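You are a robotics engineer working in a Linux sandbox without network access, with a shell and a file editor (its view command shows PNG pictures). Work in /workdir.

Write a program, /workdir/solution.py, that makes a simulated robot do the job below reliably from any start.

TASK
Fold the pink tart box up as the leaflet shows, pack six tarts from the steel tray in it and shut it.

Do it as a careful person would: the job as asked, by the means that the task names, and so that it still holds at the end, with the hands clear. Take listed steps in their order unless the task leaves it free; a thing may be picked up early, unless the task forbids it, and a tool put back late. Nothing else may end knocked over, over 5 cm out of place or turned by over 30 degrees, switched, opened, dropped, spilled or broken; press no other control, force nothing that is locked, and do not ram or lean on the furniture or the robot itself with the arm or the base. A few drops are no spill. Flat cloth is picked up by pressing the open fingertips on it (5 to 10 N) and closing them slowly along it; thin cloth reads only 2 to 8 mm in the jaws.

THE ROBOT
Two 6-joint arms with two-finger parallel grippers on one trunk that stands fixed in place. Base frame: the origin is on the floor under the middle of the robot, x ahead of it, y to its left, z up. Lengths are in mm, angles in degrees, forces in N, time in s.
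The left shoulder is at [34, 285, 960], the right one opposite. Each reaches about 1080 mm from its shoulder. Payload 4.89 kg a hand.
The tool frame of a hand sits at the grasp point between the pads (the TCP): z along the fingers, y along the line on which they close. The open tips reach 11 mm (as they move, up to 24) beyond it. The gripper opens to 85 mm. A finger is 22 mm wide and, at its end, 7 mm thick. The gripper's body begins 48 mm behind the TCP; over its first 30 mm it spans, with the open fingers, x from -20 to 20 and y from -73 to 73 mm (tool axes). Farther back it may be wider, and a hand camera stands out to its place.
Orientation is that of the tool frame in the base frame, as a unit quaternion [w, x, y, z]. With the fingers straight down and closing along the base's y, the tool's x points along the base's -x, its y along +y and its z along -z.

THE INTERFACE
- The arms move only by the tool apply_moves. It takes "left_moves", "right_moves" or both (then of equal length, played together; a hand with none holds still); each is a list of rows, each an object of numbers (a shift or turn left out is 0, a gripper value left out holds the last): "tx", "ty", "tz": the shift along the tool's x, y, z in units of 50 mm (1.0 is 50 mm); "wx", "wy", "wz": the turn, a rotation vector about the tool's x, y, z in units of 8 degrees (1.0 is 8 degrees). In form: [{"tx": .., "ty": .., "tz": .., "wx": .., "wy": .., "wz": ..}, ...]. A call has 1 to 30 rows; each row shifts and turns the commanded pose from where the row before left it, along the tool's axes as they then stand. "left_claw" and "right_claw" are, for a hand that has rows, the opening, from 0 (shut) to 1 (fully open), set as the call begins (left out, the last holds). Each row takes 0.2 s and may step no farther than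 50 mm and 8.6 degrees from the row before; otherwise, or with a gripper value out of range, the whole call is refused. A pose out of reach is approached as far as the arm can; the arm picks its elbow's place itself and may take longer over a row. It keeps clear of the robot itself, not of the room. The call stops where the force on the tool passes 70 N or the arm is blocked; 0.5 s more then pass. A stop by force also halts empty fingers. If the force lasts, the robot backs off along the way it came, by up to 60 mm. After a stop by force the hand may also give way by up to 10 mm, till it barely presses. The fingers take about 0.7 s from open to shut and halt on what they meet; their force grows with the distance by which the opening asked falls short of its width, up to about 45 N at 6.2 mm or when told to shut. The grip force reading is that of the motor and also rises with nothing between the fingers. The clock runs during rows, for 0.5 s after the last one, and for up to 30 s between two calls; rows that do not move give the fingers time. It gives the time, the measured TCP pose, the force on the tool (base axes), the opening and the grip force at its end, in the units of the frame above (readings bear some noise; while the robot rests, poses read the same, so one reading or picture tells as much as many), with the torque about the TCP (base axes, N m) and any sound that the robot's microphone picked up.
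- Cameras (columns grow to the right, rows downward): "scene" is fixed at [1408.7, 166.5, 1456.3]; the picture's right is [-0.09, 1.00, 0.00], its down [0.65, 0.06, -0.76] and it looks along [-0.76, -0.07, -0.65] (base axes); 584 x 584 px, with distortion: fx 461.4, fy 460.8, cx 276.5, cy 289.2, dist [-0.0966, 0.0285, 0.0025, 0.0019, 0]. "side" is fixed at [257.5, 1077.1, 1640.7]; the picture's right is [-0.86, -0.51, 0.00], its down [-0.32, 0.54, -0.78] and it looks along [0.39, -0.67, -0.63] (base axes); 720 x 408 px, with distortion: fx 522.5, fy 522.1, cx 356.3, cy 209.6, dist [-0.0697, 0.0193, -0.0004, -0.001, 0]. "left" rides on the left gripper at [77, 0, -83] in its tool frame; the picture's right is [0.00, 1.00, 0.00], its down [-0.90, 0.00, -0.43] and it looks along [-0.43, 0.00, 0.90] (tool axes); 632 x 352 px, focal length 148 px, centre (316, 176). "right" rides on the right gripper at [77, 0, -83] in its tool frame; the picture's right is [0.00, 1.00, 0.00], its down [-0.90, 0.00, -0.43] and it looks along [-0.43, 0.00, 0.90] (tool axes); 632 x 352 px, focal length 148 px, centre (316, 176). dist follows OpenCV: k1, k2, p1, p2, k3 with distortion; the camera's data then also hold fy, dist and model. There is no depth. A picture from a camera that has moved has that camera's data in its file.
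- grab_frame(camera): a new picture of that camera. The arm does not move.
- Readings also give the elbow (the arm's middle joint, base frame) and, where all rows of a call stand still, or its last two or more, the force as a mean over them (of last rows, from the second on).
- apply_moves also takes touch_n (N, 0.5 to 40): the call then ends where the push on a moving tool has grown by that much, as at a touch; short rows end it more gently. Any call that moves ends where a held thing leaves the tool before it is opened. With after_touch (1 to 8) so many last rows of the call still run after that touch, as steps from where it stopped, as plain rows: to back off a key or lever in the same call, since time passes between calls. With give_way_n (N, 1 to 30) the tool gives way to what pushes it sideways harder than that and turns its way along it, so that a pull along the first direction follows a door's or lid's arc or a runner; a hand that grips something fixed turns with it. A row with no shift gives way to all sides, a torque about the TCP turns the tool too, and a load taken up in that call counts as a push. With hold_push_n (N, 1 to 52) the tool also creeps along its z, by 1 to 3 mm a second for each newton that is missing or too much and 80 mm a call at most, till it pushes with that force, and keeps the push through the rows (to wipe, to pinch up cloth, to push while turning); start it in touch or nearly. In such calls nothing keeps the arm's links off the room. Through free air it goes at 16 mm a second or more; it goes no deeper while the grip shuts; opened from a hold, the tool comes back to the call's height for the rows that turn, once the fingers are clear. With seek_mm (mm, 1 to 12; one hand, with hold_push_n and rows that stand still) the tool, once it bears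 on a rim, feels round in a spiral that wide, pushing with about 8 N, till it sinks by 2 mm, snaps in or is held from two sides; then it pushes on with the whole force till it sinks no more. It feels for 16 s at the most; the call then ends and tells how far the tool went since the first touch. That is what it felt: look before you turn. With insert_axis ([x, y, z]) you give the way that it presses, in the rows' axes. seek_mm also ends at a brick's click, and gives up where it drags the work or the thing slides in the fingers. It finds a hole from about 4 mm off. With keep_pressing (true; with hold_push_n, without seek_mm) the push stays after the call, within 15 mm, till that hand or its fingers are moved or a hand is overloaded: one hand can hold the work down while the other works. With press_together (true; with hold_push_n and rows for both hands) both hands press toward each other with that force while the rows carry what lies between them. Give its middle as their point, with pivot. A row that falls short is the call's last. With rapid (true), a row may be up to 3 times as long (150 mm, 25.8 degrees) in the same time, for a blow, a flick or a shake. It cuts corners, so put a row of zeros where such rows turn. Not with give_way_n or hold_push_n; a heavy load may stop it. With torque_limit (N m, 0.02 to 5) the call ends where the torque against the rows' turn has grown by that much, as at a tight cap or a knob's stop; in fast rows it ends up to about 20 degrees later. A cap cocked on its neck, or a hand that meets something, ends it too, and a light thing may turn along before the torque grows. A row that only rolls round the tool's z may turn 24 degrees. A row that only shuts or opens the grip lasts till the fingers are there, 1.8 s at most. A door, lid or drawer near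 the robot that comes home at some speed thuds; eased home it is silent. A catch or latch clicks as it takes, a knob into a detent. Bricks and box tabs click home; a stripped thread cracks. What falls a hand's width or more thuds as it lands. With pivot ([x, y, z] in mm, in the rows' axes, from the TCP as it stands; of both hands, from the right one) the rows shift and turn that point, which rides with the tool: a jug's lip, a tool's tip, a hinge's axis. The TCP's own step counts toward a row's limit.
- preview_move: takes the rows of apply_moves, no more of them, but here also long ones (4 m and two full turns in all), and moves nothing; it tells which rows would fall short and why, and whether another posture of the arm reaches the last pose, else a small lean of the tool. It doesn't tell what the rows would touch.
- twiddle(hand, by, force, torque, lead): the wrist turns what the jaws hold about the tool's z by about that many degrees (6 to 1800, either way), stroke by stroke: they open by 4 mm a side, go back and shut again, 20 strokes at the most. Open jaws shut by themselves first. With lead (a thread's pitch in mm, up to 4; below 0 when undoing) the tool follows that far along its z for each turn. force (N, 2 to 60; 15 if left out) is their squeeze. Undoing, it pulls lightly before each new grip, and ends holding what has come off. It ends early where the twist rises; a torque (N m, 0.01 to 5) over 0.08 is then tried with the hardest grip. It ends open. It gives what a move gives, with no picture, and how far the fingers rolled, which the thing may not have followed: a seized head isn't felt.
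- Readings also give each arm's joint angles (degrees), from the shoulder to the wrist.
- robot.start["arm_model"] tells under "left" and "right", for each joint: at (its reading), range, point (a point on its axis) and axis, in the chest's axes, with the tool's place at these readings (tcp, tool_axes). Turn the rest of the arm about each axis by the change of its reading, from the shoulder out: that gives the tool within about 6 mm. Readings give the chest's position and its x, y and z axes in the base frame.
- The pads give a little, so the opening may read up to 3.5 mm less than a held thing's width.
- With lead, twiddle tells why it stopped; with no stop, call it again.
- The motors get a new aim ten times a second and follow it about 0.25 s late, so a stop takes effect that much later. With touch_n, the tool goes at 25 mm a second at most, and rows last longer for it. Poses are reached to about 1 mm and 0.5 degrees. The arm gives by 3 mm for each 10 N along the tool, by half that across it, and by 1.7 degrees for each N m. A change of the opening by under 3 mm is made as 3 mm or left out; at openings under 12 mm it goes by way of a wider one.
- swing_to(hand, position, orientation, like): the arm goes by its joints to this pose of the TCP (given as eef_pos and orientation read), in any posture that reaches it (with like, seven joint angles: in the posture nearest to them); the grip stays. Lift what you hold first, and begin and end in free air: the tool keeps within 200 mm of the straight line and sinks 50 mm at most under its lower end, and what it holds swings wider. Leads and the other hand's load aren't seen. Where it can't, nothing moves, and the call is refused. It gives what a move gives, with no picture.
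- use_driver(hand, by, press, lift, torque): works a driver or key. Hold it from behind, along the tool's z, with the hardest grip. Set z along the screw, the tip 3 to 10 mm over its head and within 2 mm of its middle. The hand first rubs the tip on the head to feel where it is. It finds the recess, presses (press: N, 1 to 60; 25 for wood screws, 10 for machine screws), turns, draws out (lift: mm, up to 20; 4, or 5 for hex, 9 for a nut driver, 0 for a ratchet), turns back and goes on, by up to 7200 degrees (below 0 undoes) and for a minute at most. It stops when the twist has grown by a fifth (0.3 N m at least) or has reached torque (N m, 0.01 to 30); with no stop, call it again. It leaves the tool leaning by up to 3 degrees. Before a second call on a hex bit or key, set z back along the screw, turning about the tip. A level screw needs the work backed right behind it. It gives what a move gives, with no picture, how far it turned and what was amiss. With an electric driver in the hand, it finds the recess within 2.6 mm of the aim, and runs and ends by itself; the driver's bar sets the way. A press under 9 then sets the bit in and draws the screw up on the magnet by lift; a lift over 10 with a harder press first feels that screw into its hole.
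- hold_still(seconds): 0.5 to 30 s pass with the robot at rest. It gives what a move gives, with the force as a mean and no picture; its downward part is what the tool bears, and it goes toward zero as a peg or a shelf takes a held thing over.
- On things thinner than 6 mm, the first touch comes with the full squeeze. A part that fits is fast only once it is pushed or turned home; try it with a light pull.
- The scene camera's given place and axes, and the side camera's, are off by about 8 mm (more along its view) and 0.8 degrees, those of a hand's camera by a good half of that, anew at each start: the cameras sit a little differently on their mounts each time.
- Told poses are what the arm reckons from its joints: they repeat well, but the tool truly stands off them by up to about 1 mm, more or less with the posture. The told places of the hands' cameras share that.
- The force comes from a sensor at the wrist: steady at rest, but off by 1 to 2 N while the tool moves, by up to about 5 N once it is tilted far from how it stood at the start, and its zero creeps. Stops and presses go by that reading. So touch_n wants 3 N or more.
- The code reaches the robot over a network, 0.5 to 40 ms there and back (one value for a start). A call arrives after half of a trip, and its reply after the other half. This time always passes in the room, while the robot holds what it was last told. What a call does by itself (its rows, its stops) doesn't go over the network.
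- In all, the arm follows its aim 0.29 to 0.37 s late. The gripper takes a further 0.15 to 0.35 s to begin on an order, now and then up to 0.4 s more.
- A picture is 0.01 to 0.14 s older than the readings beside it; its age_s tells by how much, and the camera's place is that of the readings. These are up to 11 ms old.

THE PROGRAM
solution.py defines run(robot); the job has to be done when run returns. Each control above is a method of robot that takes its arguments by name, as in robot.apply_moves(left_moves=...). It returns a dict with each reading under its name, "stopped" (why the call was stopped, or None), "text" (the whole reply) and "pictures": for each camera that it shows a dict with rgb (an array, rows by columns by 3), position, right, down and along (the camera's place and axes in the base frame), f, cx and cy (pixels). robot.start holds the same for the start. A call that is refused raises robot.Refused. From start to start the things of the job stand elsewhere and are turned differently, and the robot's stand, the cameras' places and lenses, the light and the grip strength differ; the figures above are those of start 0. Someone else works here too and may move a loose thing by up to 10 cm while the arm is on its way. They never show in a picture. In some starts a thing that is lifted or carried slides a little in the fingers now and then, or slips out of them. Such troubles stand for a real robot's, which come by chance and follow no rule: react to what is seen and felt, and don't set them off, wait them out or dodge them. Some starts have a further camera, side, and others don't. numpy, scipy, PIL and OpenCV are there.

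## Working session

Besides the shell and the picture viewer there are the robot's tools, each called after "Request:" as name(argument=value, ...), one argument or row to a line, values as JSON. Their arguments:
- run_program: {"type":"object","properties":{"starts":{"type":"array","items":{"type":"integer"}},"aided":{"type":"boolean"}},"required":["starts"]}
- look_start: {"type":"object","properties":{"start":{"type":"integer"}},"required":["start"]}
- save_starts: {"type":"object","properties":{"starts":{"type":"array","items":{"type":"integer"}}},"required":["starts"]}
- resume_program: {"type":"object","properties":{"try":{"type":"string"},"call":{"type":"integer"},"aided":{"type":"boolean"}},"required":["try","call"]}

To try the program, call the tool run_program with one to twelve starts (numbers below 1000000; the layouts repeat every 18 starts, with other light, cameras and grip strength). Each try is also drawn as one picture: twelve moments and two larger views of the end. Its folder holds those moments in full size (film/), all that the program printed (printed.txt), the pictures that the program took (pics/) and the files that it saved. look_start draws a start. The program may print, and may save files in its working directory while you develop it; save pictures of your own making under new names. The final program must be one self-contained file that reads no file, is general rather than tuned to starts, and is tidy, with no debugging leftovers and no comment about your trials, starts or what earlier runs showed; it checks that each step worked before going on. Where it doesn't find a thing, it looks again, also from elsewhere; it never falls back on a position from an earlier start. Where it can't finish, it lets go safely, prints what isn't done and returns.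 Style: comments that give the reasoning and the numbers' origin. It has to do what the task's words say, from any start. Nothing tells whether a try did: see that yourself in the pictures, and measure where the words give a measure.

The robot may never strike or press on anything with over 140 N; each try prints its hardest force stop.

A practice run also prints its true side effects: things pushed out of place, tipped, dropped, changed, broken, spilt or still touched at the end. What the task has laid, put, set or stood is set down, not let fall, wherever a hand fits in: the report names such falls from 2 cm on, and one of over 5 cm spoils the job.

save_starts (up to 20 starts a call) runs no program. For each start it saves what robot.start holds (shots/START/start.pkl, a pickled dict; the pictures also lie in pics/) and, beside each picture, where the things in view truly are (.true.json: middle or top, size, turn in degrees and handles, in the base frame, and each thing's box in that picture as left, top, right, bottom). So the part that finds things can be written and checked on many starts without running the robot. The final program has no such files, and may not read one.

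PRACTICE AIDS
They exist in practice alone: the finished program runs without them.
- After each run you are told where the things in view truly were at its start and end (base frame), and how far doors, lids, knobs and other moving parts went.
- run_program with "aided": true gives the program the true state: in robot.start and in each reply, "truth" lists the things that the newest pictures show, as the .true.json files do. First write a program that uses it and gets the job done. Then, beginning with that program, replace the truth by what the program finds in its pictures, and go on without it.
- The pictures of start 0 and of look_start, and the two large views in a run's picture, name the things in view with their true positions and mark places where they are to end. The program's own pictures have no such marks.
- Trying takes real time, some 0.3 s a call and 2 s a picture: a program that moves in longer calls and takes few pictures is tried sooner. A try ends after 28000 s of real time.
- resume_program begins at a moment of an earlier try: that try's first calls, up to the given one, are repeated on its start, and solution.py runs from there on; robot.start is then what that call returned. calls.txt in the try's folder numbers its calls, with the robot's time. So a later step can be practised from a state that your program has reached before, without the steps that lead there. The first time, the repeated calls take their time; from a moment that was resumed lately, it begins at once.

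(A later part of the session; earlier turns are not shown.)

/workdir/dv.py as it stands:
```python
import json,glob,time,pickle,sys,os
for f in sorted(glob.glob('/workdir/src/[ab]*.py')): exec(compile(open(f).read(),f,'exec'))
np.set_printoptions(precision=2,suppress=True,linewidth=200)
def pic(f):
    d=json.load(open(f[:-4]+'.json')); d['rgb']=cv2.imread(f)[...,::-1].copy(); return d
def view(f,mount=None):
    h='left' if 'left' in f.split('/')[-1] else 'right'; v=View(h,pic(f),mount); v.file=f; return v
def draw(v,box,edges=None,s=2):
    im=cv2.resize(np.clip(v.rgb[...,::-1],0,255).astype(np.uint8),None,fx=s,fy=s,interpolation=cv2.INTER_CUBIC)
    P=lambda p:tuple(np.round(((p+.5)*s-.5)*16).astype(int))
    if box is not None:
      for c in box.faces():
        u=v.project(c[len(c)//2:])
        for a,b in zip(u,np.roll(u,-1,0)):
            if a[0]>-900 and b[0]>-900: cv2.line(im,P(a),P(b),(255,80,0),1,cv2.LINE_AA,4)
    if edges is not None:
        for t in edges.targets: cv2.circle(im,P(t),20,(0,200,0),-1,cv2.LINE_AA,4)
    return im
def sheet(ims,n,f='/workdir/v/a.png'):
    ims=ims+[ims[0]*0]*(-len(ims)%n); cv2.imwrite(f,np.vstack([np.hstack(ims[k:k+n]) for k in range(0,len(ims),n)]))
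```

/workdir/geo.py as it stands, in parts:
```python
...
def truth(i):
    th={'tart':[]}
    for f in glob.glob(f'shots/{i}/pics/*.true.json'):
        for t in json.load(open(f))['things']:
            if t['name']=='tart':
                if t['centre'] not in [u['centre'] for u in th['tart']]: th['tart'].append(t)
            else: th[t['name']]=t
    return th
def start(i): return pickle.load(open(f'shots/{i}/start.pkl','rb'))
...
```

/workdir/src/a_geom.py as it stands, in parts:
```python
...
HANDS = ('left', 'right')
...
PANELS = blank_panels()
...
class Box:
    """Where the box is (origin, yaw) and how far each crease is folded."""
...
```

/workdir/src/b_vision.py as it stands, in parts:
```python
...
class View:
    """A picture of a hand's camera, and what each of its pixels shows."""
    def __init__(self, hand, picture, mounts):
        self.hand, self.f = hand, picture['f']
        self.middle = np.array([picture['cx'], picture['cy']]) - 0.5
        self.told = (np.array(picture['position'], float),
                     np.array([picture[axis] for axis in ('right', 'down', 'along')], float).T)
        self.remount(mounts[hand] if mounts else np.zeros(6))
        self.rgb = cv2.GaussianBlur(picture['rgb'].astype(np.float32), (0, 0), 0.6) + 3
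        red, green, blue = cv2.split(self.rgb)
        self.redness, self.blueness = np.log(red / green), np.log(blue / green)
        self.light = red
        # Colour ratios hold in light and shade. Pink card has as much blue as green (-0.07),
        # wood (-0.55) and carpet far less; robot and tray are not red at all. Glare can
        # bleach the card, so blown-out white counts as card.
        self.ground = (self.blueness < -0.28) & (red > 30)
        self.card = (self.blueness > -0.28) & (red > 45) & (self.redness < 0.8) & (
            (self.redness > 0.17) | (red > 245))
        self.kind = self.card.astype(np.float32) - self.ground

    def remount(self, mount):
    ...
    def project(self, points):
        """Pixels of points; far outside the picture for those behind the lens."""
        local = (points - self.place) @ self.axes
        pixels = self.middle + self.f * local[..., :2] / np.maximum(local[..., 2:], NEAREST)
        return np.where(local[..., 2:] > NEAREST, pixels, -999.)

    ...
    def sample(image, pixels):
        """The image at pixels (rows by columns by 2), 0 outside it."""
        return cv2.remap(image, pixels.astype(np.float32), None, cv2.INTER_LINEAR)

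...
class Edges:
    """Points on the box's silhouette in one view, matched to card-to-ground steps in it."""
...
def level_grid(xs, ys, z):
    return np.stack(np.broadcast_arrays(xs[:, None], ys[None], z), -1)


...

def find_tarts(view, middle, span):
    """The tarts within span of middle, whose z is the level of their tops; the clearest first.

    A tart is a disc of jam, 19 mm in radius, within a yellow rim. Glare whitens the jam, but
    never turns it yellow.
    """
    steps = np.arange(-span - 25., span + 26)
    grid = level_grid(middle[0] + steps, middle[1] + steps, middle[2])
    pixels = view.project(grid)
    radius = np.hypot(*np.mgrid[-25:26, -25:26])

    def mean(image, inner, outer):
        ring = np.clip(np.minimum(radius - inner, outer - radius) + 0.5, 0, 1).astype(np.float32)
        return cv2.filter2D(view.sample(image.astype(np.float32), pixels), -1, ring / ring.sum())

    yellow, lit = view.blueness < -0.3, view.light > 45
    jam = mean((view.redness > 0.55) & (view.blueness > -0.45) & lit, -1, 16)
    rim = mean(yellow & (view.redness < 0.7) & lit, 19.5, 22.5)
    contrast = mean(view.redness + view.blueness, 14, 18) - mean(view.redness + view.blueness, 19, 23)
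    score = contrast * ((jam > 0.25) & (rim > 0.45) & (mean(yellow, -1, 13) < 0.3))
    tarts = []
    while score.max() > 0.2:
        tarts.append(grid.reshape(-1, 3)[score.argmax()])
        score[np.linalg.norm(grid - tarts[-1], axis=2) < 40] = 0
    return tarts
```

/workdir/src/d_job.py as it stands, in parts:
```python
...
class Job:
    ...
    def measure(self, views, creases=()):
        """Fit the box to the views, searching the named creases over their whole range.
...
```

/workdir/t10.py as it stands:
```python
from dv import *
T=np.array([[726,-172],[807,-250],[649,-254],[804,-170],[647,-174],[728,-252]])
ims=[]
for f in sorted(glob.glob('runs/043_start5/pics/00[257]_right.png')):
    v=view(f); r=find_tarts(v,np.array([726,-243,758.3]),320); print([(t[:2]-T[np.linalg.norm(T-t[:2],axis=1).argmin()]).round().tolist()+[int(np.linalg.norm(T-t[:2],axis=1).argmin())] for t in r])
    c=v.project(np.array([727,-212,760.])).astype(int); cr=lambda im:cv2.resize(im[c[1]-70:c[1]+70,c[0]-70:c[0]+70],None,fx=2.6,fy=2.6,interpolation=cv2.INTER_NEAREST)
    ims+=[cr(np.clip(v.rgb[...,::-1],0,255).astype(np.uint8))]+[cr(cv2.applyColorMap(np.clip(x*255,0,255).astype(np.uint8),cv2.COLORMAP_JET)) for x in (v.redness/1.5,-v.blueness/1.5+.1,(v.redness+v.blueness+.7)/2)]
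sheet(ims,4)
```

View /workdir/v/a.png

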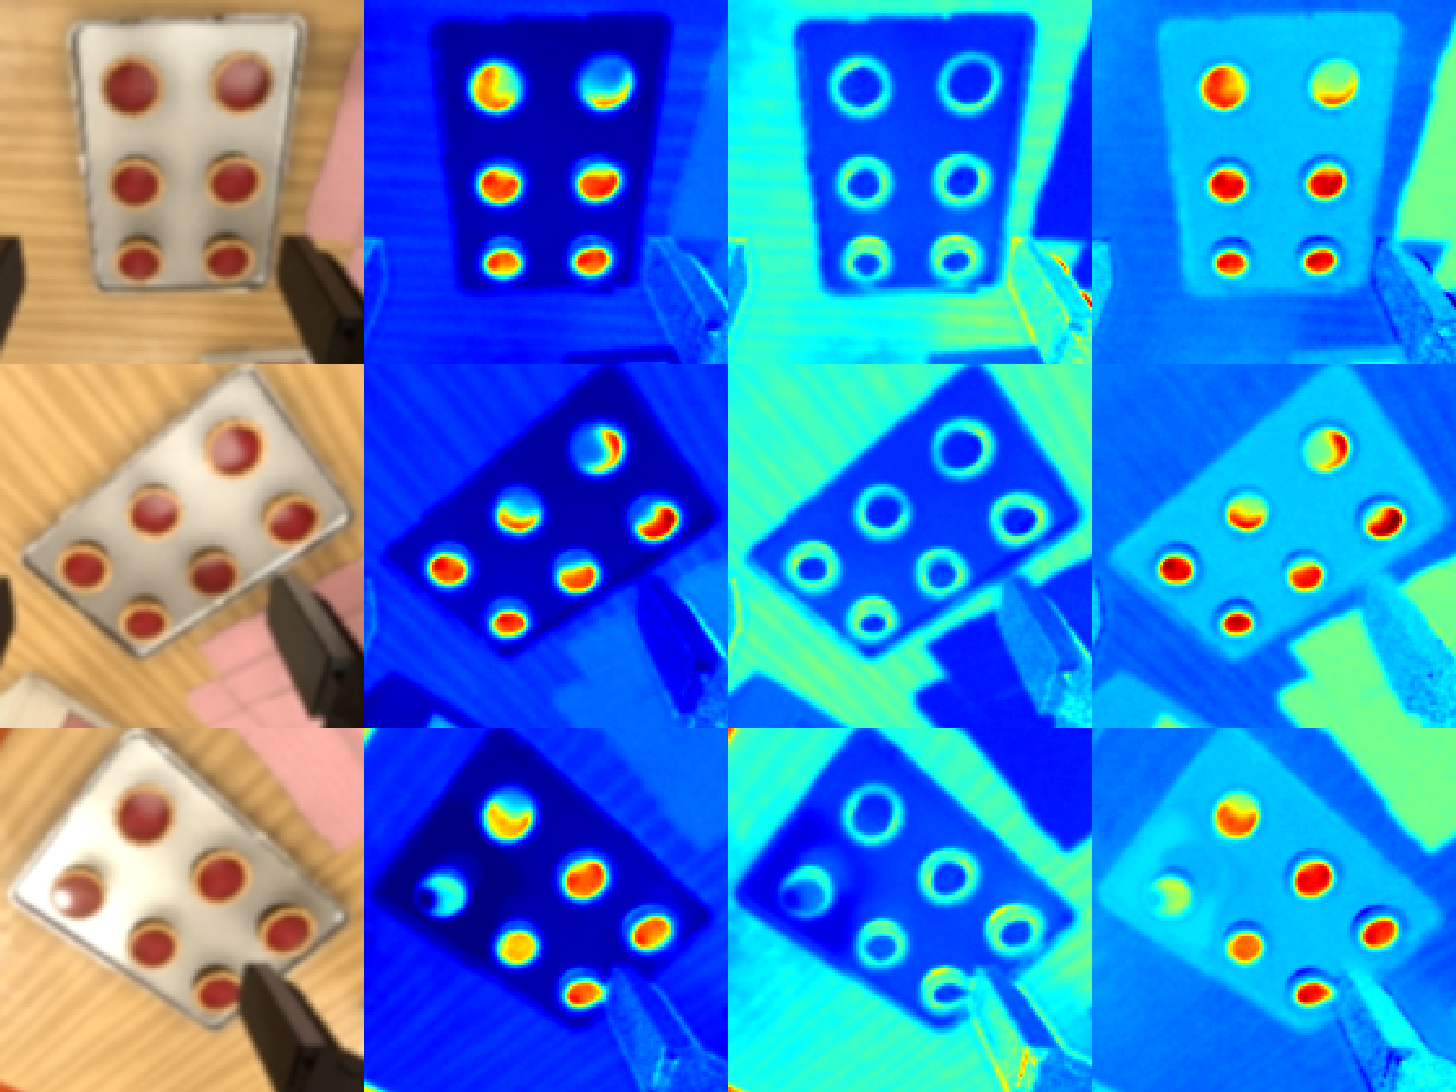

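```bash
cd /workdir; python3 - <<'E'
p='src/b_vision.py'; s=open(p).read()
i=s.index("def find_tarts")
s=s[:i]+'''def find_tarts(view, middle, span):
    """The tarts within span of middle, whose z is the level of their tops; the clearest first.

    A tart is a disc of jam, 19 mm in radius, with a yellow rim on all sides. Red and blue over
    green add up to -0.3 on pastry and to 0.3 or more on jam, even where glare has paled it.
    """
    steps = np.arange(-span - 25., span + 26)
    grid = level_grid(middle[0] + steps, middle[1] + steps, middle[2])
    pixels = view.project(grid)
    x, y = np.mgrid[-25:26, -25:26]
    radius = np.hypot(x, y)

    def mean(image, inner, outer, sector=True):
        ring = (np.clip(np.minimum(radius - inner, outer - radius) + 0.5, 0, 1) * sector).astype(np.float32)
        return cv2.filter2D(image, -1, ring / ring.sum())

    redness, blueness, light = (view.sample(image, pixels) for image in (view.redness, view.blueness, view.light))
    jam = np.minimum(redness + blueness, 0.3)
    rim = np.max([mean(jam, 19.5, 24, way > 0.8 * radius) for way in (x, -x, y, -y)], 0)
    likely = ((mean(jam, -1, 15) - rim > 0.12) & (mean(redness, -1, 15) > 0.4) & (mean(light, -1, 15) > 45)
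              & (mean(blueness, 19.5, 23) < -0.22))
    score = likely * (mean(jam, 13, 18) - mean(jam, 19, 23))
    tarts = []
    while score.max() > 0.1:
        tarts.append(grid.reshape(-1, 3)[score.argmax()])
        score[np.linalg.norm(grid - tarts[-1], axis=2) < 40] = 0
    return tarts
'''
s=s.replace("""        self.kind = self.card.astype(np.float32) - self.ground
""","""        # Anything else may be a finger that hides card, but those stay in the picture's lower part.
        behind = self.ground | (~self.card & (np.arange(len(red))[:, None] < 190))
        self.kind = self.card.astype(np.float32) - behind
""")
open(p,'w').write(s)
E
cat > t8.py <<'E'
from dv import *
import geo
E=[]; miss=0; tot=0
for i in range(36):
    S=geo.start(i); T=np.array([t['centre'][:2] for t in geo.truth(i)['tart']]); o=[]
    for h in HANDS:
        v=View(h,S['pictures'][h],None); r=find_tarts(v,np.array([780,-100,760.5]),420)
        d=[np.linalg.norm(T-t[:2],axis=1).min() for t in r]; o.append((sum(x<20 for x in d),[t[:2].tolist() for t,x in zip(r,d) if x>=20]))
    print(i,o,end='; ')
E
python3 t8.py; python3 t10.py
```

```text
0 [(np.int64(6), [[490.0, -161.0], [411.0, -23.0], [513.0, 214.0], [474.0, -203.0], [446.0, 254.0], [428.0, -92.0], [511.0, -77.0], [477.0, -38.0], [496.0, -322.0], [451.0, 56.0], [449.0, 201.0]]), (np.int64(5), [[446.0, -167.0], [335.0, -524.0], [490.0, -545.0], [513.0, -10.0], [385.0, -498.0], [402.0, -272.0], [1065.0, -496.0], [337.0, -58.0], [363.0, -367.0], [618.0, -508.0], [407.0, -95.0], [358.0, 197.0], [501.0, 280.0], [372.0, 263.0], [429.0, -129.0], [487.0, 137.0], [667.0, -474.0], [607.0, -402.0], [457.0, -522.0], [422.0, 155.0], [441.0, 345.0], [405.0, 228.0], [335.0, -477.0], [971.0, -437.0], [443.0, 198.0], [939.0, 54.0], [507.0, -482.0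]])]; 1 [(np.int64(6), [[500.0, -186.0], [419.0, -50.0], [403.0, 270.0], [530.0, -215.0], [549.0, 282.0], [485.0, -227.0], [437.0, 200.0], [438.0, -119.0], [1102.0, -495.0], [540.0, -176.0], [551.0, 182.0], [517.0, 238.0], [485.0, -65.0], [519.0, -102.0], [505.0, -342.0], [531.0, 344.0], [1075.0, -465.0]]), (np.int64(6), [[507.0, -206.0], [432.0, 203.0], [567.0, -545.0], [421.0, 138.0], [430.0, -394.0], [479.0, 101.0], [1088.0, -509.0], [532.0, 123.0], [464.0, 169.0], [540.0, 79.0], [534.0, -383.0], [488.0, -170.0]])]; 2 [(np.int64(6), [[485.0, -331.0], [475.0, 345.0], [433.0, -545.0], [498.0, -290.0], [339.0, 194.0], [390.0, 165.0], [452.0, -300.0], [405.0, -292.0], [456.0, -478.0], [432.0, -345.0], [479.0, 162.0], [335.0, 237.0], [503.0, 200.0], [384.0, -453.0], [366.0, -28.0], [546.0, -525.0], [425.0, -407.0], [423.0, 204.0], [357.0, -151.0], [463.0, -136.0], [365.0, -320.0], [379.0, 205.0], [372.0, -227.0], [441.0, 85.0]]), (np.int64(6), [[407.0, 138.0], [480.0, -274.0], [399.0, -462.0], [401.0, 40.0], [453.0, 33.0], [416.0, -532.0], [493.0, 145.0], [508.0, -338.0], [439.0, 104.0], [511.0, 17.0]])]; 3 [(np.int64(6), [[544.0, -211.0], [541.0, 203.0], [482.0, -144.0], [528.0, -252.0], [530.0, -90.0], [500.0, 197.0], [518.0, -174.0], [486.0, 327.0]]), (np.int64(6), [[398.0, 67.0], [550.0, -413.0], [346.0, 74.0], [363.0, -537.0], [476.0, 181.0], [582.0, -545.0], [527.0, 99.0], [355.0, 167.0], [623.0, -516.0], [518.0, -545.0], [1022.0, 345.0], [519.0, 51.0], [982.0, -526.0], [512.0, 142.0], [512.0, -285.0], [378.0, 215.0], [463.0, 49.0], [1061.0, -511.0], [411.0, -40.0], [385.0, -166.0], [920.0, -512.0], [362.0, -483.0]])]; 4 [(np.int64(6), [[458.0, 345.0], [522.0, 345.0], [562.0, 341.0], [586.0, -55.0], [552.0, -23.0], [462.0, 123.0], [598.0, -14.0], [558.0, -197.0], [537.0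, -69.0]]), (np.int64(6), [[447.0, -309.0], [531.0, -450.0], [562.0, -479.0], [452.0, 243.0], [572.0, 259.0], [497.0, 147.0], [624.0, -493.0], [1059.0, -466.0], [681.0, -481.0], [546.0, 170.0], [517.0, -492.0], [484.0, -175.0], [590.0, -7.0], [1062.0, -423.0], [445.0, -73.0], [488.0, 218.0], [716.0, -411.0], [914.0, -407.0], [675.0, -440.0], [576.0, -45.0], [522.0, -137.0], [580.0, 37.0], [1225.0, -475.0], [486.0, -117.0], [590.0, -136.0], [466.0, -379.0], [442.0, 181.0], [548.0, -545.0], [550.0, -195.0], [1039.0, -378.0]])]; 5 [(np.int64(5), [[368.0, 268.0], [419.0, 239.0], [429.0, 189.0], [407.0, 287.0], [408.0, -220.0], [457.0, 271.0], [450.0, -407.0], [450.0, 152.0], [464.0, -288.0], [481.0, 343.0], [410.0, -401.0], [484.0, -249.0], [486.0, -426.0], [534.0, -506.0]]), (np.int64(5), [[479.0, 176.0], [467.0, 32.0], [380.0, 125.0], [335.0, 93.0], [335.0, -192.0], [395.0, 51.0], [424.0, -223.0]])]; 6 [(np.int64(5), [[523.0, -326.0], [438.0, 181.0], [466.0, -545.0], [511.0, 134.0], [384.0, 203.0], [444.0, 125.0], [537.0, -285.0], [470.0, -340.0], [388.0, -149.0], [417.0, -273.0], [487.0, -300.0], [380.0, 255.0], [483.0, 98.0], [420.0, -449.0], [436.0, -517.0], [425.0, 221.0], [505.0, -128.0], [472.0, 208.0], [490.0, -475.0], [455.0, -398.0], [531.0, 172.0]]), (np.int64(4), [[539.0, 116.0], [486.0, -297.0], [415.0, 102.0], [403.0, 38.0], [554.0, -226.0], [461.0, -1.0], [407.0, -481.0], [530.0, -53.0], [529.0, 76.0], [414.0, -27.0], [459.0, 104.0], [441.0, 67.0], [1073.0, -518.0]])]; 7 [(np.int64(6), [[509.0, -173.0], [429.0, -39.0], [539.0, -202.0], [449.0, -107.0], [445.0, -194.0], [463.0, 234.0], [472.0, 38.0], [494.0, -215.0], [530.0, -90.0]]), (np.int64(6), [[335.0, -316.0], [335.0, 190.0], [547.0, 158.0], [335.0, 44.0], [406.0, 228.0], [1225.0, -522.0], [507.0, 199.0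], [428.0, 79.0], [335.0, -469.0], [489.0, 114.0], [662.0, -514.0], [973.0, -515.0], [378.0, 181.0], [496.0, 158.0], [374.0, -412.0], [561.0, -1.0], [376.0, 85.0], [448.0, 121.0], [548.0, -282.0], [526.0, 90.0], [556.0, -545.0], [497.0, 62.0], [413.0, 152.0], [560.0, -222.0], [634.0, -545.0], [412.0, -158.0], [380.0, 45.0]])]; 8 [(np.int64(5), [[489.0, -377.0], [439.0, 10.0], [393.0, 141.0], [337.0, 168.0], [436.0, -390.0], [381.0, -323.0], [335.0, -135.0], [452.0, -350.0], [504.0, -335.0], [377.0, 181.0], [386.0, -502.0], [422.0, 50.0], [488.0, 134.0], [426.0, 168.0], [422.0, -450.0], [335.0, 211.0], [335.0, -441.0]]), (np.int64(6), [[447.0, -291.0], [371.0, 136.0], [359.0, 71.0], [365.0, -488.0], [421.0, 28.0], [404.0, 101.0], [335.0, -426.0], [503.0, -339.0], [368.0, -392.0], [492.0, 11.0], [448.0, -246.0], [477.0, 52.0], [418.0, 139.0]])]; 9 [(np.int64(6), [[350.0, -201.0], [376.0, -94.0], [462.0, -236.0], [494.0, -265.0], [345.0, 183.0], [412.0, 191.0], [507.0, -227.0], [447.0, -278.0], [541.0, -380.0], [397.0, -166.0], [468.0, -446.0], [454.0, 80.0], [396.0, -378.0], [416.0, 137.0], [482.0, -149.0], [466.0, -398.0], [481.0, -487.0], [384.0, -238.0]]), (np.int64(6), [[412.0, 132.0], [540.0, 148.0], [409.0, -466.0], [401.0, 66.0], [413.0, -3.0], [531.0, 108.0], [460.0, 26.0], [470.0, -245.0], [539.0, -327.0], [481.0, 70.0], [526.0, 11.0], [447.0, 98.0], [447.0, -212.0]])]; 10 [(np.int64(6), [[335.0, 192.0], [489.0, -289.0], [401.0, 204.0], [503.0, -249.0], [439.0, -303.0], [335.0, -217.0], [454.0, -262.0], [406.0, 150.0], [349.0, 230.0], [473.0, 161.0], [385.0, -238.0], [560.0, -118.0], [459.0, -437.0], [363.0, -109.0], [542.0, -417.0], [389.0, -411.0], [335.0, -264.0], [433.0, 230.0], [419.0, -441.0], [433.0, 280.0], [489.0, 200.0], [425.0, -361.0], [428.0, 116.0],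 [387.0, 244.0]]), (np.int64(5), [[340.0, -502.0], [335.0, -443.0], [519.0, 164.0], [392.0, 150.0], [382.0, -445.0], [438.0, 45.0], [380.0, 85.0], [335.0, 100.0], [335.0, 17.0], [489.0, 67.0], [427.0, 120.0], [425.0, -191.0]])]; 11 [(np.int64(6), []), (np.int64(6), [[377.0, -26.0], [341.0, 76.0], [445.0, -77.0], [368.0, 46.0], [435.0, 11.0], [374.0, -408.0], [403.0, -314.0], [347.0, -438.0], [335.0, -492.0], [452.0, -362.0], [335.0, -50.0]])]; 12 [(np.int64(6), [[411.0, 49.0], [492.0, -81.0], [495.0, 283.0], [431.0, -15.0], [521.0, -109.0], [426.0, 293.0], [477.0, 35.0], [477.0, -122.0], [451.0, 125.0]]), (np.int64(6), [[545.0, -224.0], [569.0, 287.0], [751.0, -520.0], [523.0, 84.0], [475.0, 56.0], [1090.0, -487.0], [719.0, -545.0], [480.0, 192.0], [509.0, 161.0], [507.0, -156.0], [1055.0, -512.0], [643.0, -543.0], [1196.0, -520.0], [476.0, -486.0], [1119.0, -545.0]])]; 13 [(np.int64(6), [[456.0, -271.0], [364.0, 240.0], [404.0, -286.0], [408.0, 106.0], [335.0, -85.0], [370.0, 176.0], [444.0, -520.0], [375.0, -232.0], [426.0, -242.0], [426.0, -419.0], [409.0, 150.0], [427.0, -473.0], [397.0, 263.0], [385.0, -424.0], [335.0, -164.0], [434.0, -77.0], [390.0, -343.0], [425.0, -179.0], [455.0, 226.0], [450.0, 39.0]]), (np.int64(6), [[482.0, -545.0], [335.0, -315.0], [420.0, -545.0], [446.0, -512.0], [436.0, -180.0], [493.0, -502.0], [609.0, -545.0], [357.0, -364.0], [362.0, 231.0], [599.0, -500.0], [644.0, -469.0], [359.0, 134.0], [1017.0, -485.0], [431.0, 169.0], [886.0, 51.0], [335.0, -33.0], [404.0, -502.0], [411.0, 126.0], [389.0, 281.0]])]; 14 [(np.int64(5), [[335.0, -209.0], [516.0, -337.0], [431.0, 108.0], [427.0, 171.0], [335.0, -156.0], [529.0, -296.0], [367.0, 191.0], [372.0, -506.0], [509.0, 345.0], [363.0, -310.0], [465.0, -350.0], [412.0, -284.0], [480.0, -307.0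], [570.0, -464.0], [592.0, -282.0], [462.0, 193.0], [390.0, -155.0], [429.0, 57.0], [485.0, -482.0], [339.0, -464.0], [412.0, -459.0], [584.0, 323.0], [461.0, -545.0], [450.0, -407.0], [607.0, -144.0], [497.0, -143.0], [368.0, 234.0]]), (np.int64(6), [[558.0, 194.0], [456.0, -227.0], [426.0, 181.0], [421.0, 80.0], [528.0, 90.0], [414.0, -442.0], [453.0, -169.0], [473.0, 182.0], [597.0, 45.0], [380.0, 39.0], [502.0, 122.0], [462.0, 143.0], [616.0, 116.0], [477.0, 71.0], [500.0, -201.0], [593.0, -105.0], [426.0, -315.0]])]; 15 [(np.int64(3), [[394.0, 345.0], [381.0, 296.0], [530.0, -146.0], [412.0, 268.0], [497.0, -118.0], [450.0, 317.0], [518.0, 274.0], [413.0, 26.0], [543.0, -108.0], [451.0, 220.0], [483.0, -160.0], [503.0, -283.0], [579.0, -265.0], [454.0, 265.0], [519.0, -29.0], [431.0, -46.0]]), (np.int64(6), [[335.0, -391.0], [390.0, -60.0], [363.0, -498.0], [338.0, 198.0], [537.0, 309.0], [397.0, 194.0], [421.0, -545.0], [439.0, -108.0], [580.0, 288.0], [361.0, -16.0], [435.0, -63.0], [402.0, 294.0], [402.0, 154.0], [451.0, 188.0], [505.0, 207.0], [524.0, 168.0], [649.0, -479.0], [610.0, -501.0], [466.0, -542.0], [537.0, -483.0], [486.0, -498.0], [526.0, 267.0], [335.0, -336.0], [480.0, -90.0], [371.0, -362.0], [699.0, -444.0], [1094.0, -465.0], [357.0, 160.0], [435.0, 258.0], [607.0, -282.0], [466.0, 72.0], [349.0, -536.0], [1029.0, -441.0], [335.0, 345.0], [473.0, 231.0], [545.0, 22.0]])]; 16 [(np.int64(6), [[528.0, -305.0], [383.0, 215.0], [442.0, 185.0], [542.0, -265.0], [477.0, 215.0], [448.0, 132.0], [495.0, -274.0], [405.0, -126.0], [498.0, -448.0], [511.0, -115.0], [479.0, -318.0], [426.0, -424.0], [551.0, 215.0], [475.0, 264.0], [509.0, -545.0], [414.0, -5.0], [517.0, -182.0], [429.0, 225.0], [386.0, 259.0], [531.0, 180.0]]), (np.int64(4), [[478.0, -359.0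], [427.0, -314.0], [356.0, 85.0], [403.0, -16.0], [533.0, 19.0], [500.0, -6.0], [519.0, 59.0], [482.0, 101.0], [355.0, -44.0], [411.0, -58.0], [335.0, -506.0], [335.0, -453.0], [420.0, 22.0], [467.0, -32.0], [541.0, -507.0], [437.0, -446.0], [335.0, -394.0], [428.0, -273.0]])]; 17 [(np.int64(6), [[468.0, -241.0], [384.0, 261.0], [386.0, 197.0], [416.0, -254.0], [335.0, 205.0], [499.0, 135.0], [335.0, 302.0], [482.0, -201.0], [437.0, -388.0], [433.0, -214.0], [454.0, 269.0], [494.0, -529.0], [454.0, -487.0], [415.0, 289.0], [368.0, -361.0], [437.0, -439.0]]), (np.int64(6), [[504.0, -511.0], [386.0, 271.0], [469.0, -483.0], [454.0, -524.0], [375.0, 205.0], [631.0, -514.0], [517.0, -471.0], [387.0, 134.0], [380.0, -332.0], [435.0, 161.0], [495.0, 144.0], [622.0, -469.0], [420.0, -79.0], [558.0, -540.0], [667.0, -439.0], [420.0, 238.0], [1037.0, -450.0], [487.0, 188.0], [443.0, -112.0]])]; 18 [(np.int64(6), [[388.0, 223.0], [434.0, 218.0], [429.0, 280.0], [470.0, -261.0], [507.0, -507.0], [443.0, 345.0], [381.0, -177.0], [381.0, -65.0], [505.0, 293.0], [457.0, 185.0], [380.0, 345.0], [487.0, -222.0], [464.0, 305.0], [499.0, 345.0], [582.0, -388.0], [419.0, -375.0], [436.0, -446.0], [413.0, 318.0], [539.0, -480.0], [491.0, -401.0], [448.0, -406.0], [455.0, -323.0], [381.0, -395.0], [502.0, -42.0], [405.0, -135.0]]), (np.int64(6), [[495.0, -545.0], [479.0, 132.0], [496.0, 66.0], [489.0, -319.0], [578.0, -541.0], [1225.0, -496.0], [1067.0, -515.0], [899.0, -409.0], [837.0, -545.0], [721.0, -503.0]])]; 19 [(np.int64(5), [[492.0, -290.0], [335.0, 204.0], [406.0, 164.0], [506.0, -248.0], [439.0, -303.0], [385.0, -237.0], [401.0, 220.0], [445.0, 93.0], [335.0, -216.0], [554.0, -158.0], [354.0, -113.0], [410.0, 120.0], [335.0, -263.0], [456.0, -263.0], [473.0, 236.0], [390.0, -414.0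], [419.0, -446.0], [473.0, -545.0], [460.0, -440.0], [512.0, 250.0], [544.0, -420.0], [435.0, 249.0], [426.0, -363.0], [335.0, -469.0], [354.0, -433.0], [434.0, 296.0], [460.0, -496.0]]), (np.int64(6), [[530.0, 41.0], [747.0, -525.0], [519.0, -337.0], [494.0, -492.0], [1097.0, -545.0], [551.0, 82.0]])]; 20 [(np.int64(6), [[366.0, -91.0], [444.0, -224.0], [351.0, 200.0], [400.0, 176.0], [465.0, 311.0], [384.0, -158.0], [427.0, 141.0], [499.0, 133.0], [335.0, -186.0], [484.0, -215.0]]), (np.int64(6), [[419.0, -310.0], [335.0, -413.0], [481.0, 141.0], [400.0, -545.0], [335.0, 61.0], [493.0, -359.0], [465.0, -3.0], [335.0, -507.0], [357.0, -545.0], [404.0, -272.0], [380.0, 91.0], [397.0, 16.0], [402.0, 141.0], [490.0, -143.0], [469.0, -189.0]])]; 21 [(np.int64(6), [[335.0, -156.0], [472.0, 345.0], [367.0, 213.0], [384.0, -102.0], [463.0, -232.0], [335.0, 159.0], [522.0, 235.0], [342.0, -113.0], [516.0, 124.0], [417.0, 165.0], [402.0, -167.0], [468.0, 132.0], [530.0, 321.0], [502.0, -222.0], [537.0, -365.0]]), (np.int64(6), [[424.0, 102.0], [437.0, 26.0], [470.0, -196.0], [555.0, 42.0], [554.0, -340.0], [431.0, 172.0], [417.0, -479.0], [451.0, -545.0], [543.0, 82.0], [494.0, -229.0], [561.0, -143.0], [473.0, 131.0], [510.0, 106.0], [534.0, 191.0], [482.0, -290.0], [494.0, 183.0], [675.0, -511.0]])]; 22 [(np.int64(6), [[445.0, 321.0], [490.0, 319.0], [488.0, 265.0], [467.0, -91.0], [417.0, -119.0], [539.0, -120.0], [422.0, 15.0], [523.0, -160.0], [444.0, 281.0], [592.0, -105.0], [543.0, -302.0], [566.0, 345.0], [471.0, -275.0], [611.0, -448.0], [605.0, -404.0]]), (np.int64(6), [[396.0, -429.0], [551.0, -426.0], [603.0, -545.0], [426.0, 1.0], [455.0, -545.0], [506.0, -68.0], [517.0, -397.0], [411.0, 318.0], [431.0, 247.0], [576.0, 5.0], [399.0, 45.0], [468.0, -49.0], [573.0, 241.0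], [508.0, -545.0], [501.0, -439.0], [564.0, -387.0], [588.0, 345.0], [573.0, 79.0], [1076.0, -368.0], [539.0, 345.0], [412.0, -279.0], [444.0, -500.0], [668.0, -386.0], [675.0, -427.0], [482.0, 240.0], [394.0, 214.0], [467.0, 312.0], [579.0, -59.0], [510.0, -25.0], [708.0, -521.0], [466.0, 4.0], [540.0, 218.0], [708.0, -345.0], [1156.0, -359.0], [435.0, -398.0]])]; 23 [(np.int64(6), [[438.0, -207.0], [356.0, -69.0], [335.0, -26.0], [469.0, -236.0], [392.0, 212.0], [335.0, 280.0], [422.0, 245.0], [422.0, -249.0], [480.0, -197.0], [374.0, -138.0], [458.0, -122.0], [486.0, 192.0]]), (np.int64(5), [[394.0, -413.0], [622.0, -545.0], [470.0, -240.0], [414.0, -484.0], [465.0, 84.0], [412.0, -537.0], [403.0, 145.0], [664.0, -516.0], [1112.0, -545.0], [1011.0, -526.0], [446.0, 46.0], [1048.0, -65.0], [498.0, -298.0]])]; 24 [(np.int64(5), [[500.0, -327.0], [513.0, -286.0], [335.0, -303.0], [448.0, -341.0], [453.0, 45.0], [415.0, 115.0], [356.0, -499.0], [408.0, 170.0], [395.0, -276.0], [356.0, 194.0], [557.0, -272.0], [535.0, -222.0], [336.0, -246.0], [468.0, -297.0], [435.0, -456.0], [372.0, -148.0], [553.0, -454.0], [481.0, -133.0], [435.0, -398.0], [335.0, 325.0], [471.0, -474.0], [335.0, -343.0], [395.0, -452.0], [418.0, -516.0], [442.0, 199.0], [487.0, -200.0], [379.0, -317.0], [498.0, 165.0]]), (np.int64(4), [[464.0, -531.0], [512.0, -103.0], [496.0, -51.0], [514.0, -14.0], [487.0, -413.0], [512.0, -506.0], [788.0, -545.0], [546.0, -545.0]])]; 25 [(np.int64(6), [[385.0, 249.0], [530.0, -254.0], [443.0, 231.0], [496.0, -224.0], [447.0, 170.0], [407.0, -78.0], [556.0, 109.0], [542.0, -214.0], [502.0, -394.0], [474.0, 258.0], [480.0, -268.0], [485.0, 146.0], [517.0, -133.0], [384.0, 291.0]]), (np.int64(5), [[377.0, 194.0], [511.0, 207.0], [498.0, 58.0], [335.0, -152.0], [364.0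, 121.0], [437.0, -217.0], [414.0, -184.0], [410.0, 152.0], [434.0, 204.0], [526.0, -95.0], [537.0, -252.0]])]; 26 [(np.int64(6), [[479.0, -343.0], [445.0, -313.0], [395.0, 133.0], [357.0, -165.0], [492.0, -304.0], [430.0, -357.0], [449.0, -487.0], [382.0, -461.0], [467.0, -223.0], [403.0, -304.0], [335.0, -113.0], [363.0, -315.0], [460.0, -159.0], [480.0, 298.0], [474.0, 188.0], [443.0, 54.0], [484.0, 37.0]]), (np.int64(6), [[335.0, -355.0], [454.0, -270.0], [335.0, 158.0], [374.0, -459.0], [383.0, 148.0], [335.0, -515.0], [358.0, -124.0], [416.0, 116.0], [437.0, 162.0], [489.0, 75.0], [381.0, 13.0], [496.0, -336.0], [456.0, -225.0], [502.0, -14.0]])]; 27 [(np.int64(6), [[335.0, 345.0], [530.0, 345.0], [512.0, 119.0], [389.0, 236.0], [350.0, 249.0], [395.0, 183.0], [449.0, -425.0], [335.0, -36.0], [482.0, 235.0], [466.0, -522.0], [479.0, 345.0], [504.0, 271.0], [422.0, 311.0], [496.0, -229.0], [425.0, 267.0], [361.0, -257.0], [449.0, -239.0], [438.0, 157.0], [429.0, -286.0], [378.0, 278.0], [559.0, -40.0]]), (np.int64(5), [[335.0, 72.0], [473.0, 190.0], [335.0, 32.0], [464.0, 149.0], [549.0, -402.0], [463.0, 47.0], [374.0, -185.0], [335.0, 114.0], [488.0, 88.0], [516.0, -318.0], [335.0, -453.0], [391.0, 66.0], [398.0, -217.0], [374.0, 138.0], [486.0, -88.0], [345.0, -328.0], [406.0, -48.0], [335.0, -10.0], [548.0, -19.0], [505.0, 164.0], [479.0, -184.0], [633.0, -545.0], [464.0, -135.0], [889.0, -545.0], [396.0, 188.0], [418.0, 116.0], [459.0, -327.0]])]; 28 [(np.int64(6), [[524.0, -153.0], [464.0, 345.0], [476.0, 264.0], [555.0, -182.0], [506.0, 298.0], [481.0, 212.0], [509.0, -30.0], [460.0, -84.0], [543.0, -68.0], [484.0, 64.0], [507.0, -196.0]]), (np.int64(6), [[572.0, 165.0], [537.0, -320.0], [516.0, -29.0], [922.0, -514.0], [469.0, -20.0], [696.0, -503.0], [680.0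, -545.0], [516.0, 71.0], [538.0, 13.0]])]; 29 [(np.int64(6), [[439.0, -251.0], [362.0, -117.0], [380.0, -184.0], [347.0, 174.0], [375.0, -270.0], [339.0, -77.0], [335.0, -215.0], [424.0, -292.0], [344.0, 215.0], [425.0, -132.0], [459.0, -170.0], [335.0, -147.0], [469.0, -281.0], [403.0, -42.0], [396.0, 149.0], [335.0, -269.0], [346.0, 305.0]]), (np.int64(5), [[459.0, 82.0]])]; 30 [(np.int64(4), [[374.0, -48.0], [345.0, 212.0], [455.0, -183.0], [358.0, 270.0], [511.0, 288.0], [485.0, -211.0], [487.0, 337.0], [467.0, 235.0], [440.0, -224.0], [394.0, -115.0], [494.0, -172.0], [513.0, 118.0], [412.0, 170.0], [407.0, 222.0], [531.0, -321.0], [349.0, -146.0]]), (np.int64(5), [[450.0, -440.0], [502.0, -545.0], [515.0, -51.0], [498.0, 2.0], [468.0, -510.0], [492.0, -363.0], [968.0, -500.0], [705.0, -544.0], [1016.0, -507.0], [515.0, -456.0], [547.0, -331.0], [517.0, 40.0], [860.0, -539.0], [454.0, 9.0], [507.0, -242.0], [1105.0, -493.0]])]; 31 [(np.int64(6), [[447.0, -259.0], [423.0, 332.0], [384.0, 345.0], [356.0, 267.0], [428.0, -519.0], [362.0, 205.0], [390.0, 289.0], [458.0, 254.0], [459.0, -493.0], [416.0, -228.0], [393.0, -272.0], [373.0, -418.0], [403.0, 178.0], [335.0, -99.0], [358.0, -456.0], [378.0, -333.0], [416.0, -163.0]]), (np.int64(6), [[633.0, -545.0], [481.0, -525.0], [335.0, 161.0], [1012.0, -513.0], [356.0, 87.0], [357.0, 226.0], [635.0, -494.0], [461.0, 142.0], [587.0, -524.0], [445.0, 238.0], [388.0, 188.0], [464.0, 100.0], [429.0, 168.0]])]; 32 [(np.int64(6), [[490.0, 220.0], [437.0, 240.0], [573.0, -259.0], [504.0, 286.0], [587.0, -220.0], [539.0, -228.0], [452.0, -79.0], [494.0, 167.0], [491.0, 121.0], [823.0, -545.0], [544.0, -402.0], [521.0, 249.0], [561.0, -136.0], [522.0, -274.0], [434.0, 291.0], [555.0, -70.0], [517.0, -144.0]]), (np.int64(5), [[585.0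, -81.0], [598.0, 88.0], [461.0, -497.0], [471.0, 73.0], [518.0, -28.0], [540.0, -322.0], [506.0, -296.0], [1044.0, -42.0], [536.0, 10.0], [617.0, -56.0], [517.0, 75.0], [469.0, -19.0], [555.0, -112.0], [598.0, -223.0], [499.0, 39.0]])]; 33 [(np.int64(4), [[358.0, 244.0], [494.0, -224.0], [335.0, 193.0], [392.0, 342.0], [440.0, -238.0], [399.0, 299.0], [383.0, -465.0], [476.0, -482.0], [403.0, 240.0], [559.0, 313.0], [455.0, -198.0], [335.0, -110.0], [509.0, -183.0], [603.0, -135.0], [574.0, -167.0], [402.0, 187.0], [492.0, 292.0], [389.0, -352.0], [550.0, -354.0], [335.0, 20.0], [420.0, -381.0], [524.0, 177.0], [445.0, 168.0], [405.0, -421.0], [368.0, -209.0], [461.0, -378.0], [463.0, -432.0], [532.0, 276.0], [337.0, -406.0], [424.0, -299.0], [526.0, -518.0], [594.0, -96.0], [426.0, -36.0], [515.0, 325.0]]), (np.int64(6), [[362.0, -511.0], [521.0, -507.0], [335.0, -337.0], [577.0, 256.0], [470.0, -520.0], [575.0, -545.0], [396.0, -75.0], [534.0, -467.0], [437.0, -124.0], [453.0, 160.0], [402.0, 166.0], [406.0, 261.0], [335.0, -452.0], [368.0, -33.0], [530.0, 277.0], [649.0, -510.0], [1225.0, -429.0], [521.0, 236.0], [684.0, -433.0], [432.0, 308.0], [487.0, -476.0], [381.0, -357.0], [335.0, 192.0], [1053.0, -447.0], [467.0, 50.0], [640.0, -464.0], [518.0, 139.0], [962.0, -414.0], [471.0, 198.0], [580.0, -241.0], [439.0, -77.0], [882.0, -545.0], [443.0, -467.0], [600.0, 145.0], [478.0, -101.0], [440.0, 231.0], [589.0, 203.0], [385.0, -545.0], [830.0, -545.0], [401.0, -496.0], [366.0, 133.0], [407.0, 126.0], [541.0, 5.0], [482.0, 345.0]])]; 34 [(np.int64(6), [[528.0, -301.0], [561.0, -330.0], [479.0, 130.0], [443.0, -157.0], [514.0, -343.0], [535.0, -467.0], [545.0, 148.0], [463.0, -229.0], [616.0, -516.0], [549.0, -213.0]]), (np.int64(6), [[421.0, 71.0], [492.0, -327.0],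 [398.0, -545.0], [543.0, 88.0], [415.0, -508.0], [409.0, 8.0], [455.0, -365.0], [468.0, -29.0], [517.0, -8.0], [465.0, 73.0], [545.0, -373.0], [439.0, -540.0]])]; 35 [(np.int64(6), [[476.0, -238.0], [457.0, 207.0], [385.0, 248.0], [503.0, 137.0], [464.0, -481.0], [389.0, 196.0], [335.0, -14.0], [335.0, -405.0], [441.0, -211.0], [447.0, -384.0], [489.0, -198.0], [425.0, -253.0], [457.0, 266.0], [494.0, 286.0], [505.0, -474.0], [417.0, 286.0], [335.0, -69.0]]), (np.int64(5), [[378.0, -341.0], [456.0, -474.0], [481.0, 57.0], [412.0, 142.0], [428.0, 88.0], [543.0, -517.0], [486.0, -503.0], [443.0, -515.0], [600.0, -506.0], [505.0, 192.0], [495.0, -464.0], [394.0, 178.0]])]; [[3.0, 1.0, 2], [1.0, -1.0, 0], [1.0, 1.0, 5], [2.0, 0.0, 4], [0.0, -1.0, 3], [0.0, 1.0, 1], [-47.0, -334.0, 2], [-141.0, 232.0, 4], [-153.0, -8.0, 2], [-126.0, -247.0, 2]]
[[-2.0, 1.0, 1], [1.0, -1.0, 4], [2.0, 1.0, 2], [-1.0, -1.0, 0], [-1.0, 1.0, 5], [-1.0, 0.0, 3], [132.0, -281.0, 1], [-218.0, 95.0, 4], [74.0, -264.0, 1], [-188.0, 177.0, 4], [-3.0, -266.0, 5], [246.0, -274.0, 1], [214.0, -338.0, 1], [-113.0, 62.0, 4], [74.0, -308.0, 1], [-11.0, -312.0, 1], [115.0, -321.0, 1]]
[[1.0, -2.0, 0], [1.0, -2.0, 3], [-268.0, 1.0, 2], [3.0, -2.0, 4], [2.0, 1.0, 1], [2.0, -1.0, 5], [-189.0, -12.0, 2], [-127.0, 86.0, 4], [2.0, -1.0, 2], [-268.0, -145.0, 2], [-234.0, -63.0, 2], [-231.0, -114.0, 2], [-153.0, -16.0, 4]]
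```

```bash
cd /workdir; python3 - <<'E'
p='src/b_vision.py'; s=open(p).read()
s=s.replace("""              & (mean(blueness, 19.5, 23) < -0.22))""","""              & (mean(blueness, 19.5, 23) < -0.22) & (mean(blueness, -1, 13) > -0.36))""")
open(p,'w').write(s)
s=open('t8.py').read()
s=s.replace("o.append((sum(x<20 for x in d),[t[:2].tolist() for t,x in zip(r,d) if x>=20]))","o.append(f'{sum(x<20 for x in d)}'+''.join(str(t[:2].astype(int)) for t,x in zip(r,d) if x>=20)[:22])").replace("print(i,o,end","print(i,*o,end")
open('t8.py','w').write(s)
E
python3 t8.py | cut -c1-1500; python3 t10.py | cut -c1-200
```

```text
0 6 5[939  54]; 1 6 6; 2 6 6; 3 6 6[1022  345]; 4 6 6; 5 5 3[ 335 -192]; 6 5 4; 7 6 6; 8 5 6; 9 6 6; 10 6 5; 11 6 6; 12 6 4; 13 6 6[886  51]; 14 5 6; 15 3 6; 16 6 4; 17 6 6; 18 6 6; 19 5 6; 20 6 5; 21 6 6; 22 6 6; 23 6 5[1048  -65]; 24 5 4; 25 6 5; 26 6 6; 27 6 5; 28 6 5; 29 6 5; 30 4 5; 31 6 6; 32 6 5[1044  -42]; 33 4[335 193] 5; 34 6 6; 35 6 5; 
[[3.0, 1.0, 2], [1.0, -1.0, 0], [1.0, 1.0, 5], [2.0, 0.0, 4], [0.0, -1.0, 3], [0.0, 1.0, 1]]
[[-2.0, 1.0, 1], [1.0, -1.0, 4], [2.0, 1.0, 2], [-1.0, -1.0, 0], [-1.0, 1.0, 5], [-1.0, 0.0, 3]]
[[1.0, -2.0, 0], [1.0, -2.0, 3], [3.0, -2.0, 4], [2.0, 1.0, 1], [2.0, -1.0, 5], [2.0, -1.0, 2]]
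```

```bash
cd /workdir; cat > rp.py <<'E'
# rp.py RUN [calls...] [draw]: replay Job.measure offline
from dv import *
for f in sorted(glob.glob('/workdir/src/[cd]*.py')): exec(compile(open(f).read(),f,'exec'))
def short(n): return ''.join(w[0] for w in n.split()) if n not in ('lid', 'flap') else n
def pics(d):
    calls=[int(l.split()[0]) for l in open(d+'/calls.txt') if 'grab_frame' in l]
    fs=[f for f in sorted(glob.glob(d+'/pics/*.png')) if not f.split('/')[-1].startswith('000')]
    return dict(zip(calls[::-1],fs[::-1]))
def load(d,n):
    bd,mounts,creases,locked,truth,tb=pickle.load(open(f'{d}/m{n:03d}.pkl','rb'))
    j=Job.__new__(Job); j.box=Box([0,0,0],0); j.box.__dict__.update(bd); j.mounts=mounts; j.locked=locked
    return j,view(pics(d)[n],mounts),creases,truth,tb
if __name__=='__main__':
    d=glob.glob(f'runs/{sys.argv[1]}*')[0]; ns=[int(a) for a in sys.argv[2:] if a.isdigit()] or [int(f[-7:-4]) for f in sorted(glob.glob(d+'/m*.pkl'))]
    extra=[k for a in sys.argv[2:] for k in PANELS if short(k)==a]; ims=[]
    for n in ns:
        j,v,creases,truth,tb=load(d,n); creases=list(creases)+extra; q=[]; F=j.fit
        j.fit=lambda *a:(q.append(F(*a)),q[-1])[1]
        try: j.measure([v],creases)
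        except Trouble: print('FAIL',end=' ')
        b=q[-1][0]
        print(n,f'q{q[-1][1]:.2f}',(b.origin[:2]-tb['centre'][:2]).round(1) if tb else '',round(b.yaw-tb['yaw'],1) if tb else '',*[f"{short(k)}={a:.0f}/{truth.get(k,999):.0f}" for k,a in b.angles.items() if abs(a)>3 or abs(truth.get(k,0))>3])
        ims.append(draw(v,b,Edges(v,b,1.5))[:600,200:1064])
    if 'draw' in sys.argv: sheet(ims,2)
E
python3 rp.py 043 48 60 73 nbe nfe draw
```

```text
48 q0.86 [-1.1 -1.2] 0.3 ns=-24/85 nfe=23/-37 nbe=40/-39
60 q0.84 [-1.  -1.2] -0.2 ns=-42/97 nfe=15/-45 nbe=43/-45
73 q0.85 [-0.9 -0.7] -0.2 ns=-43/98 nfe=15/-46 nbe=44/-46
```

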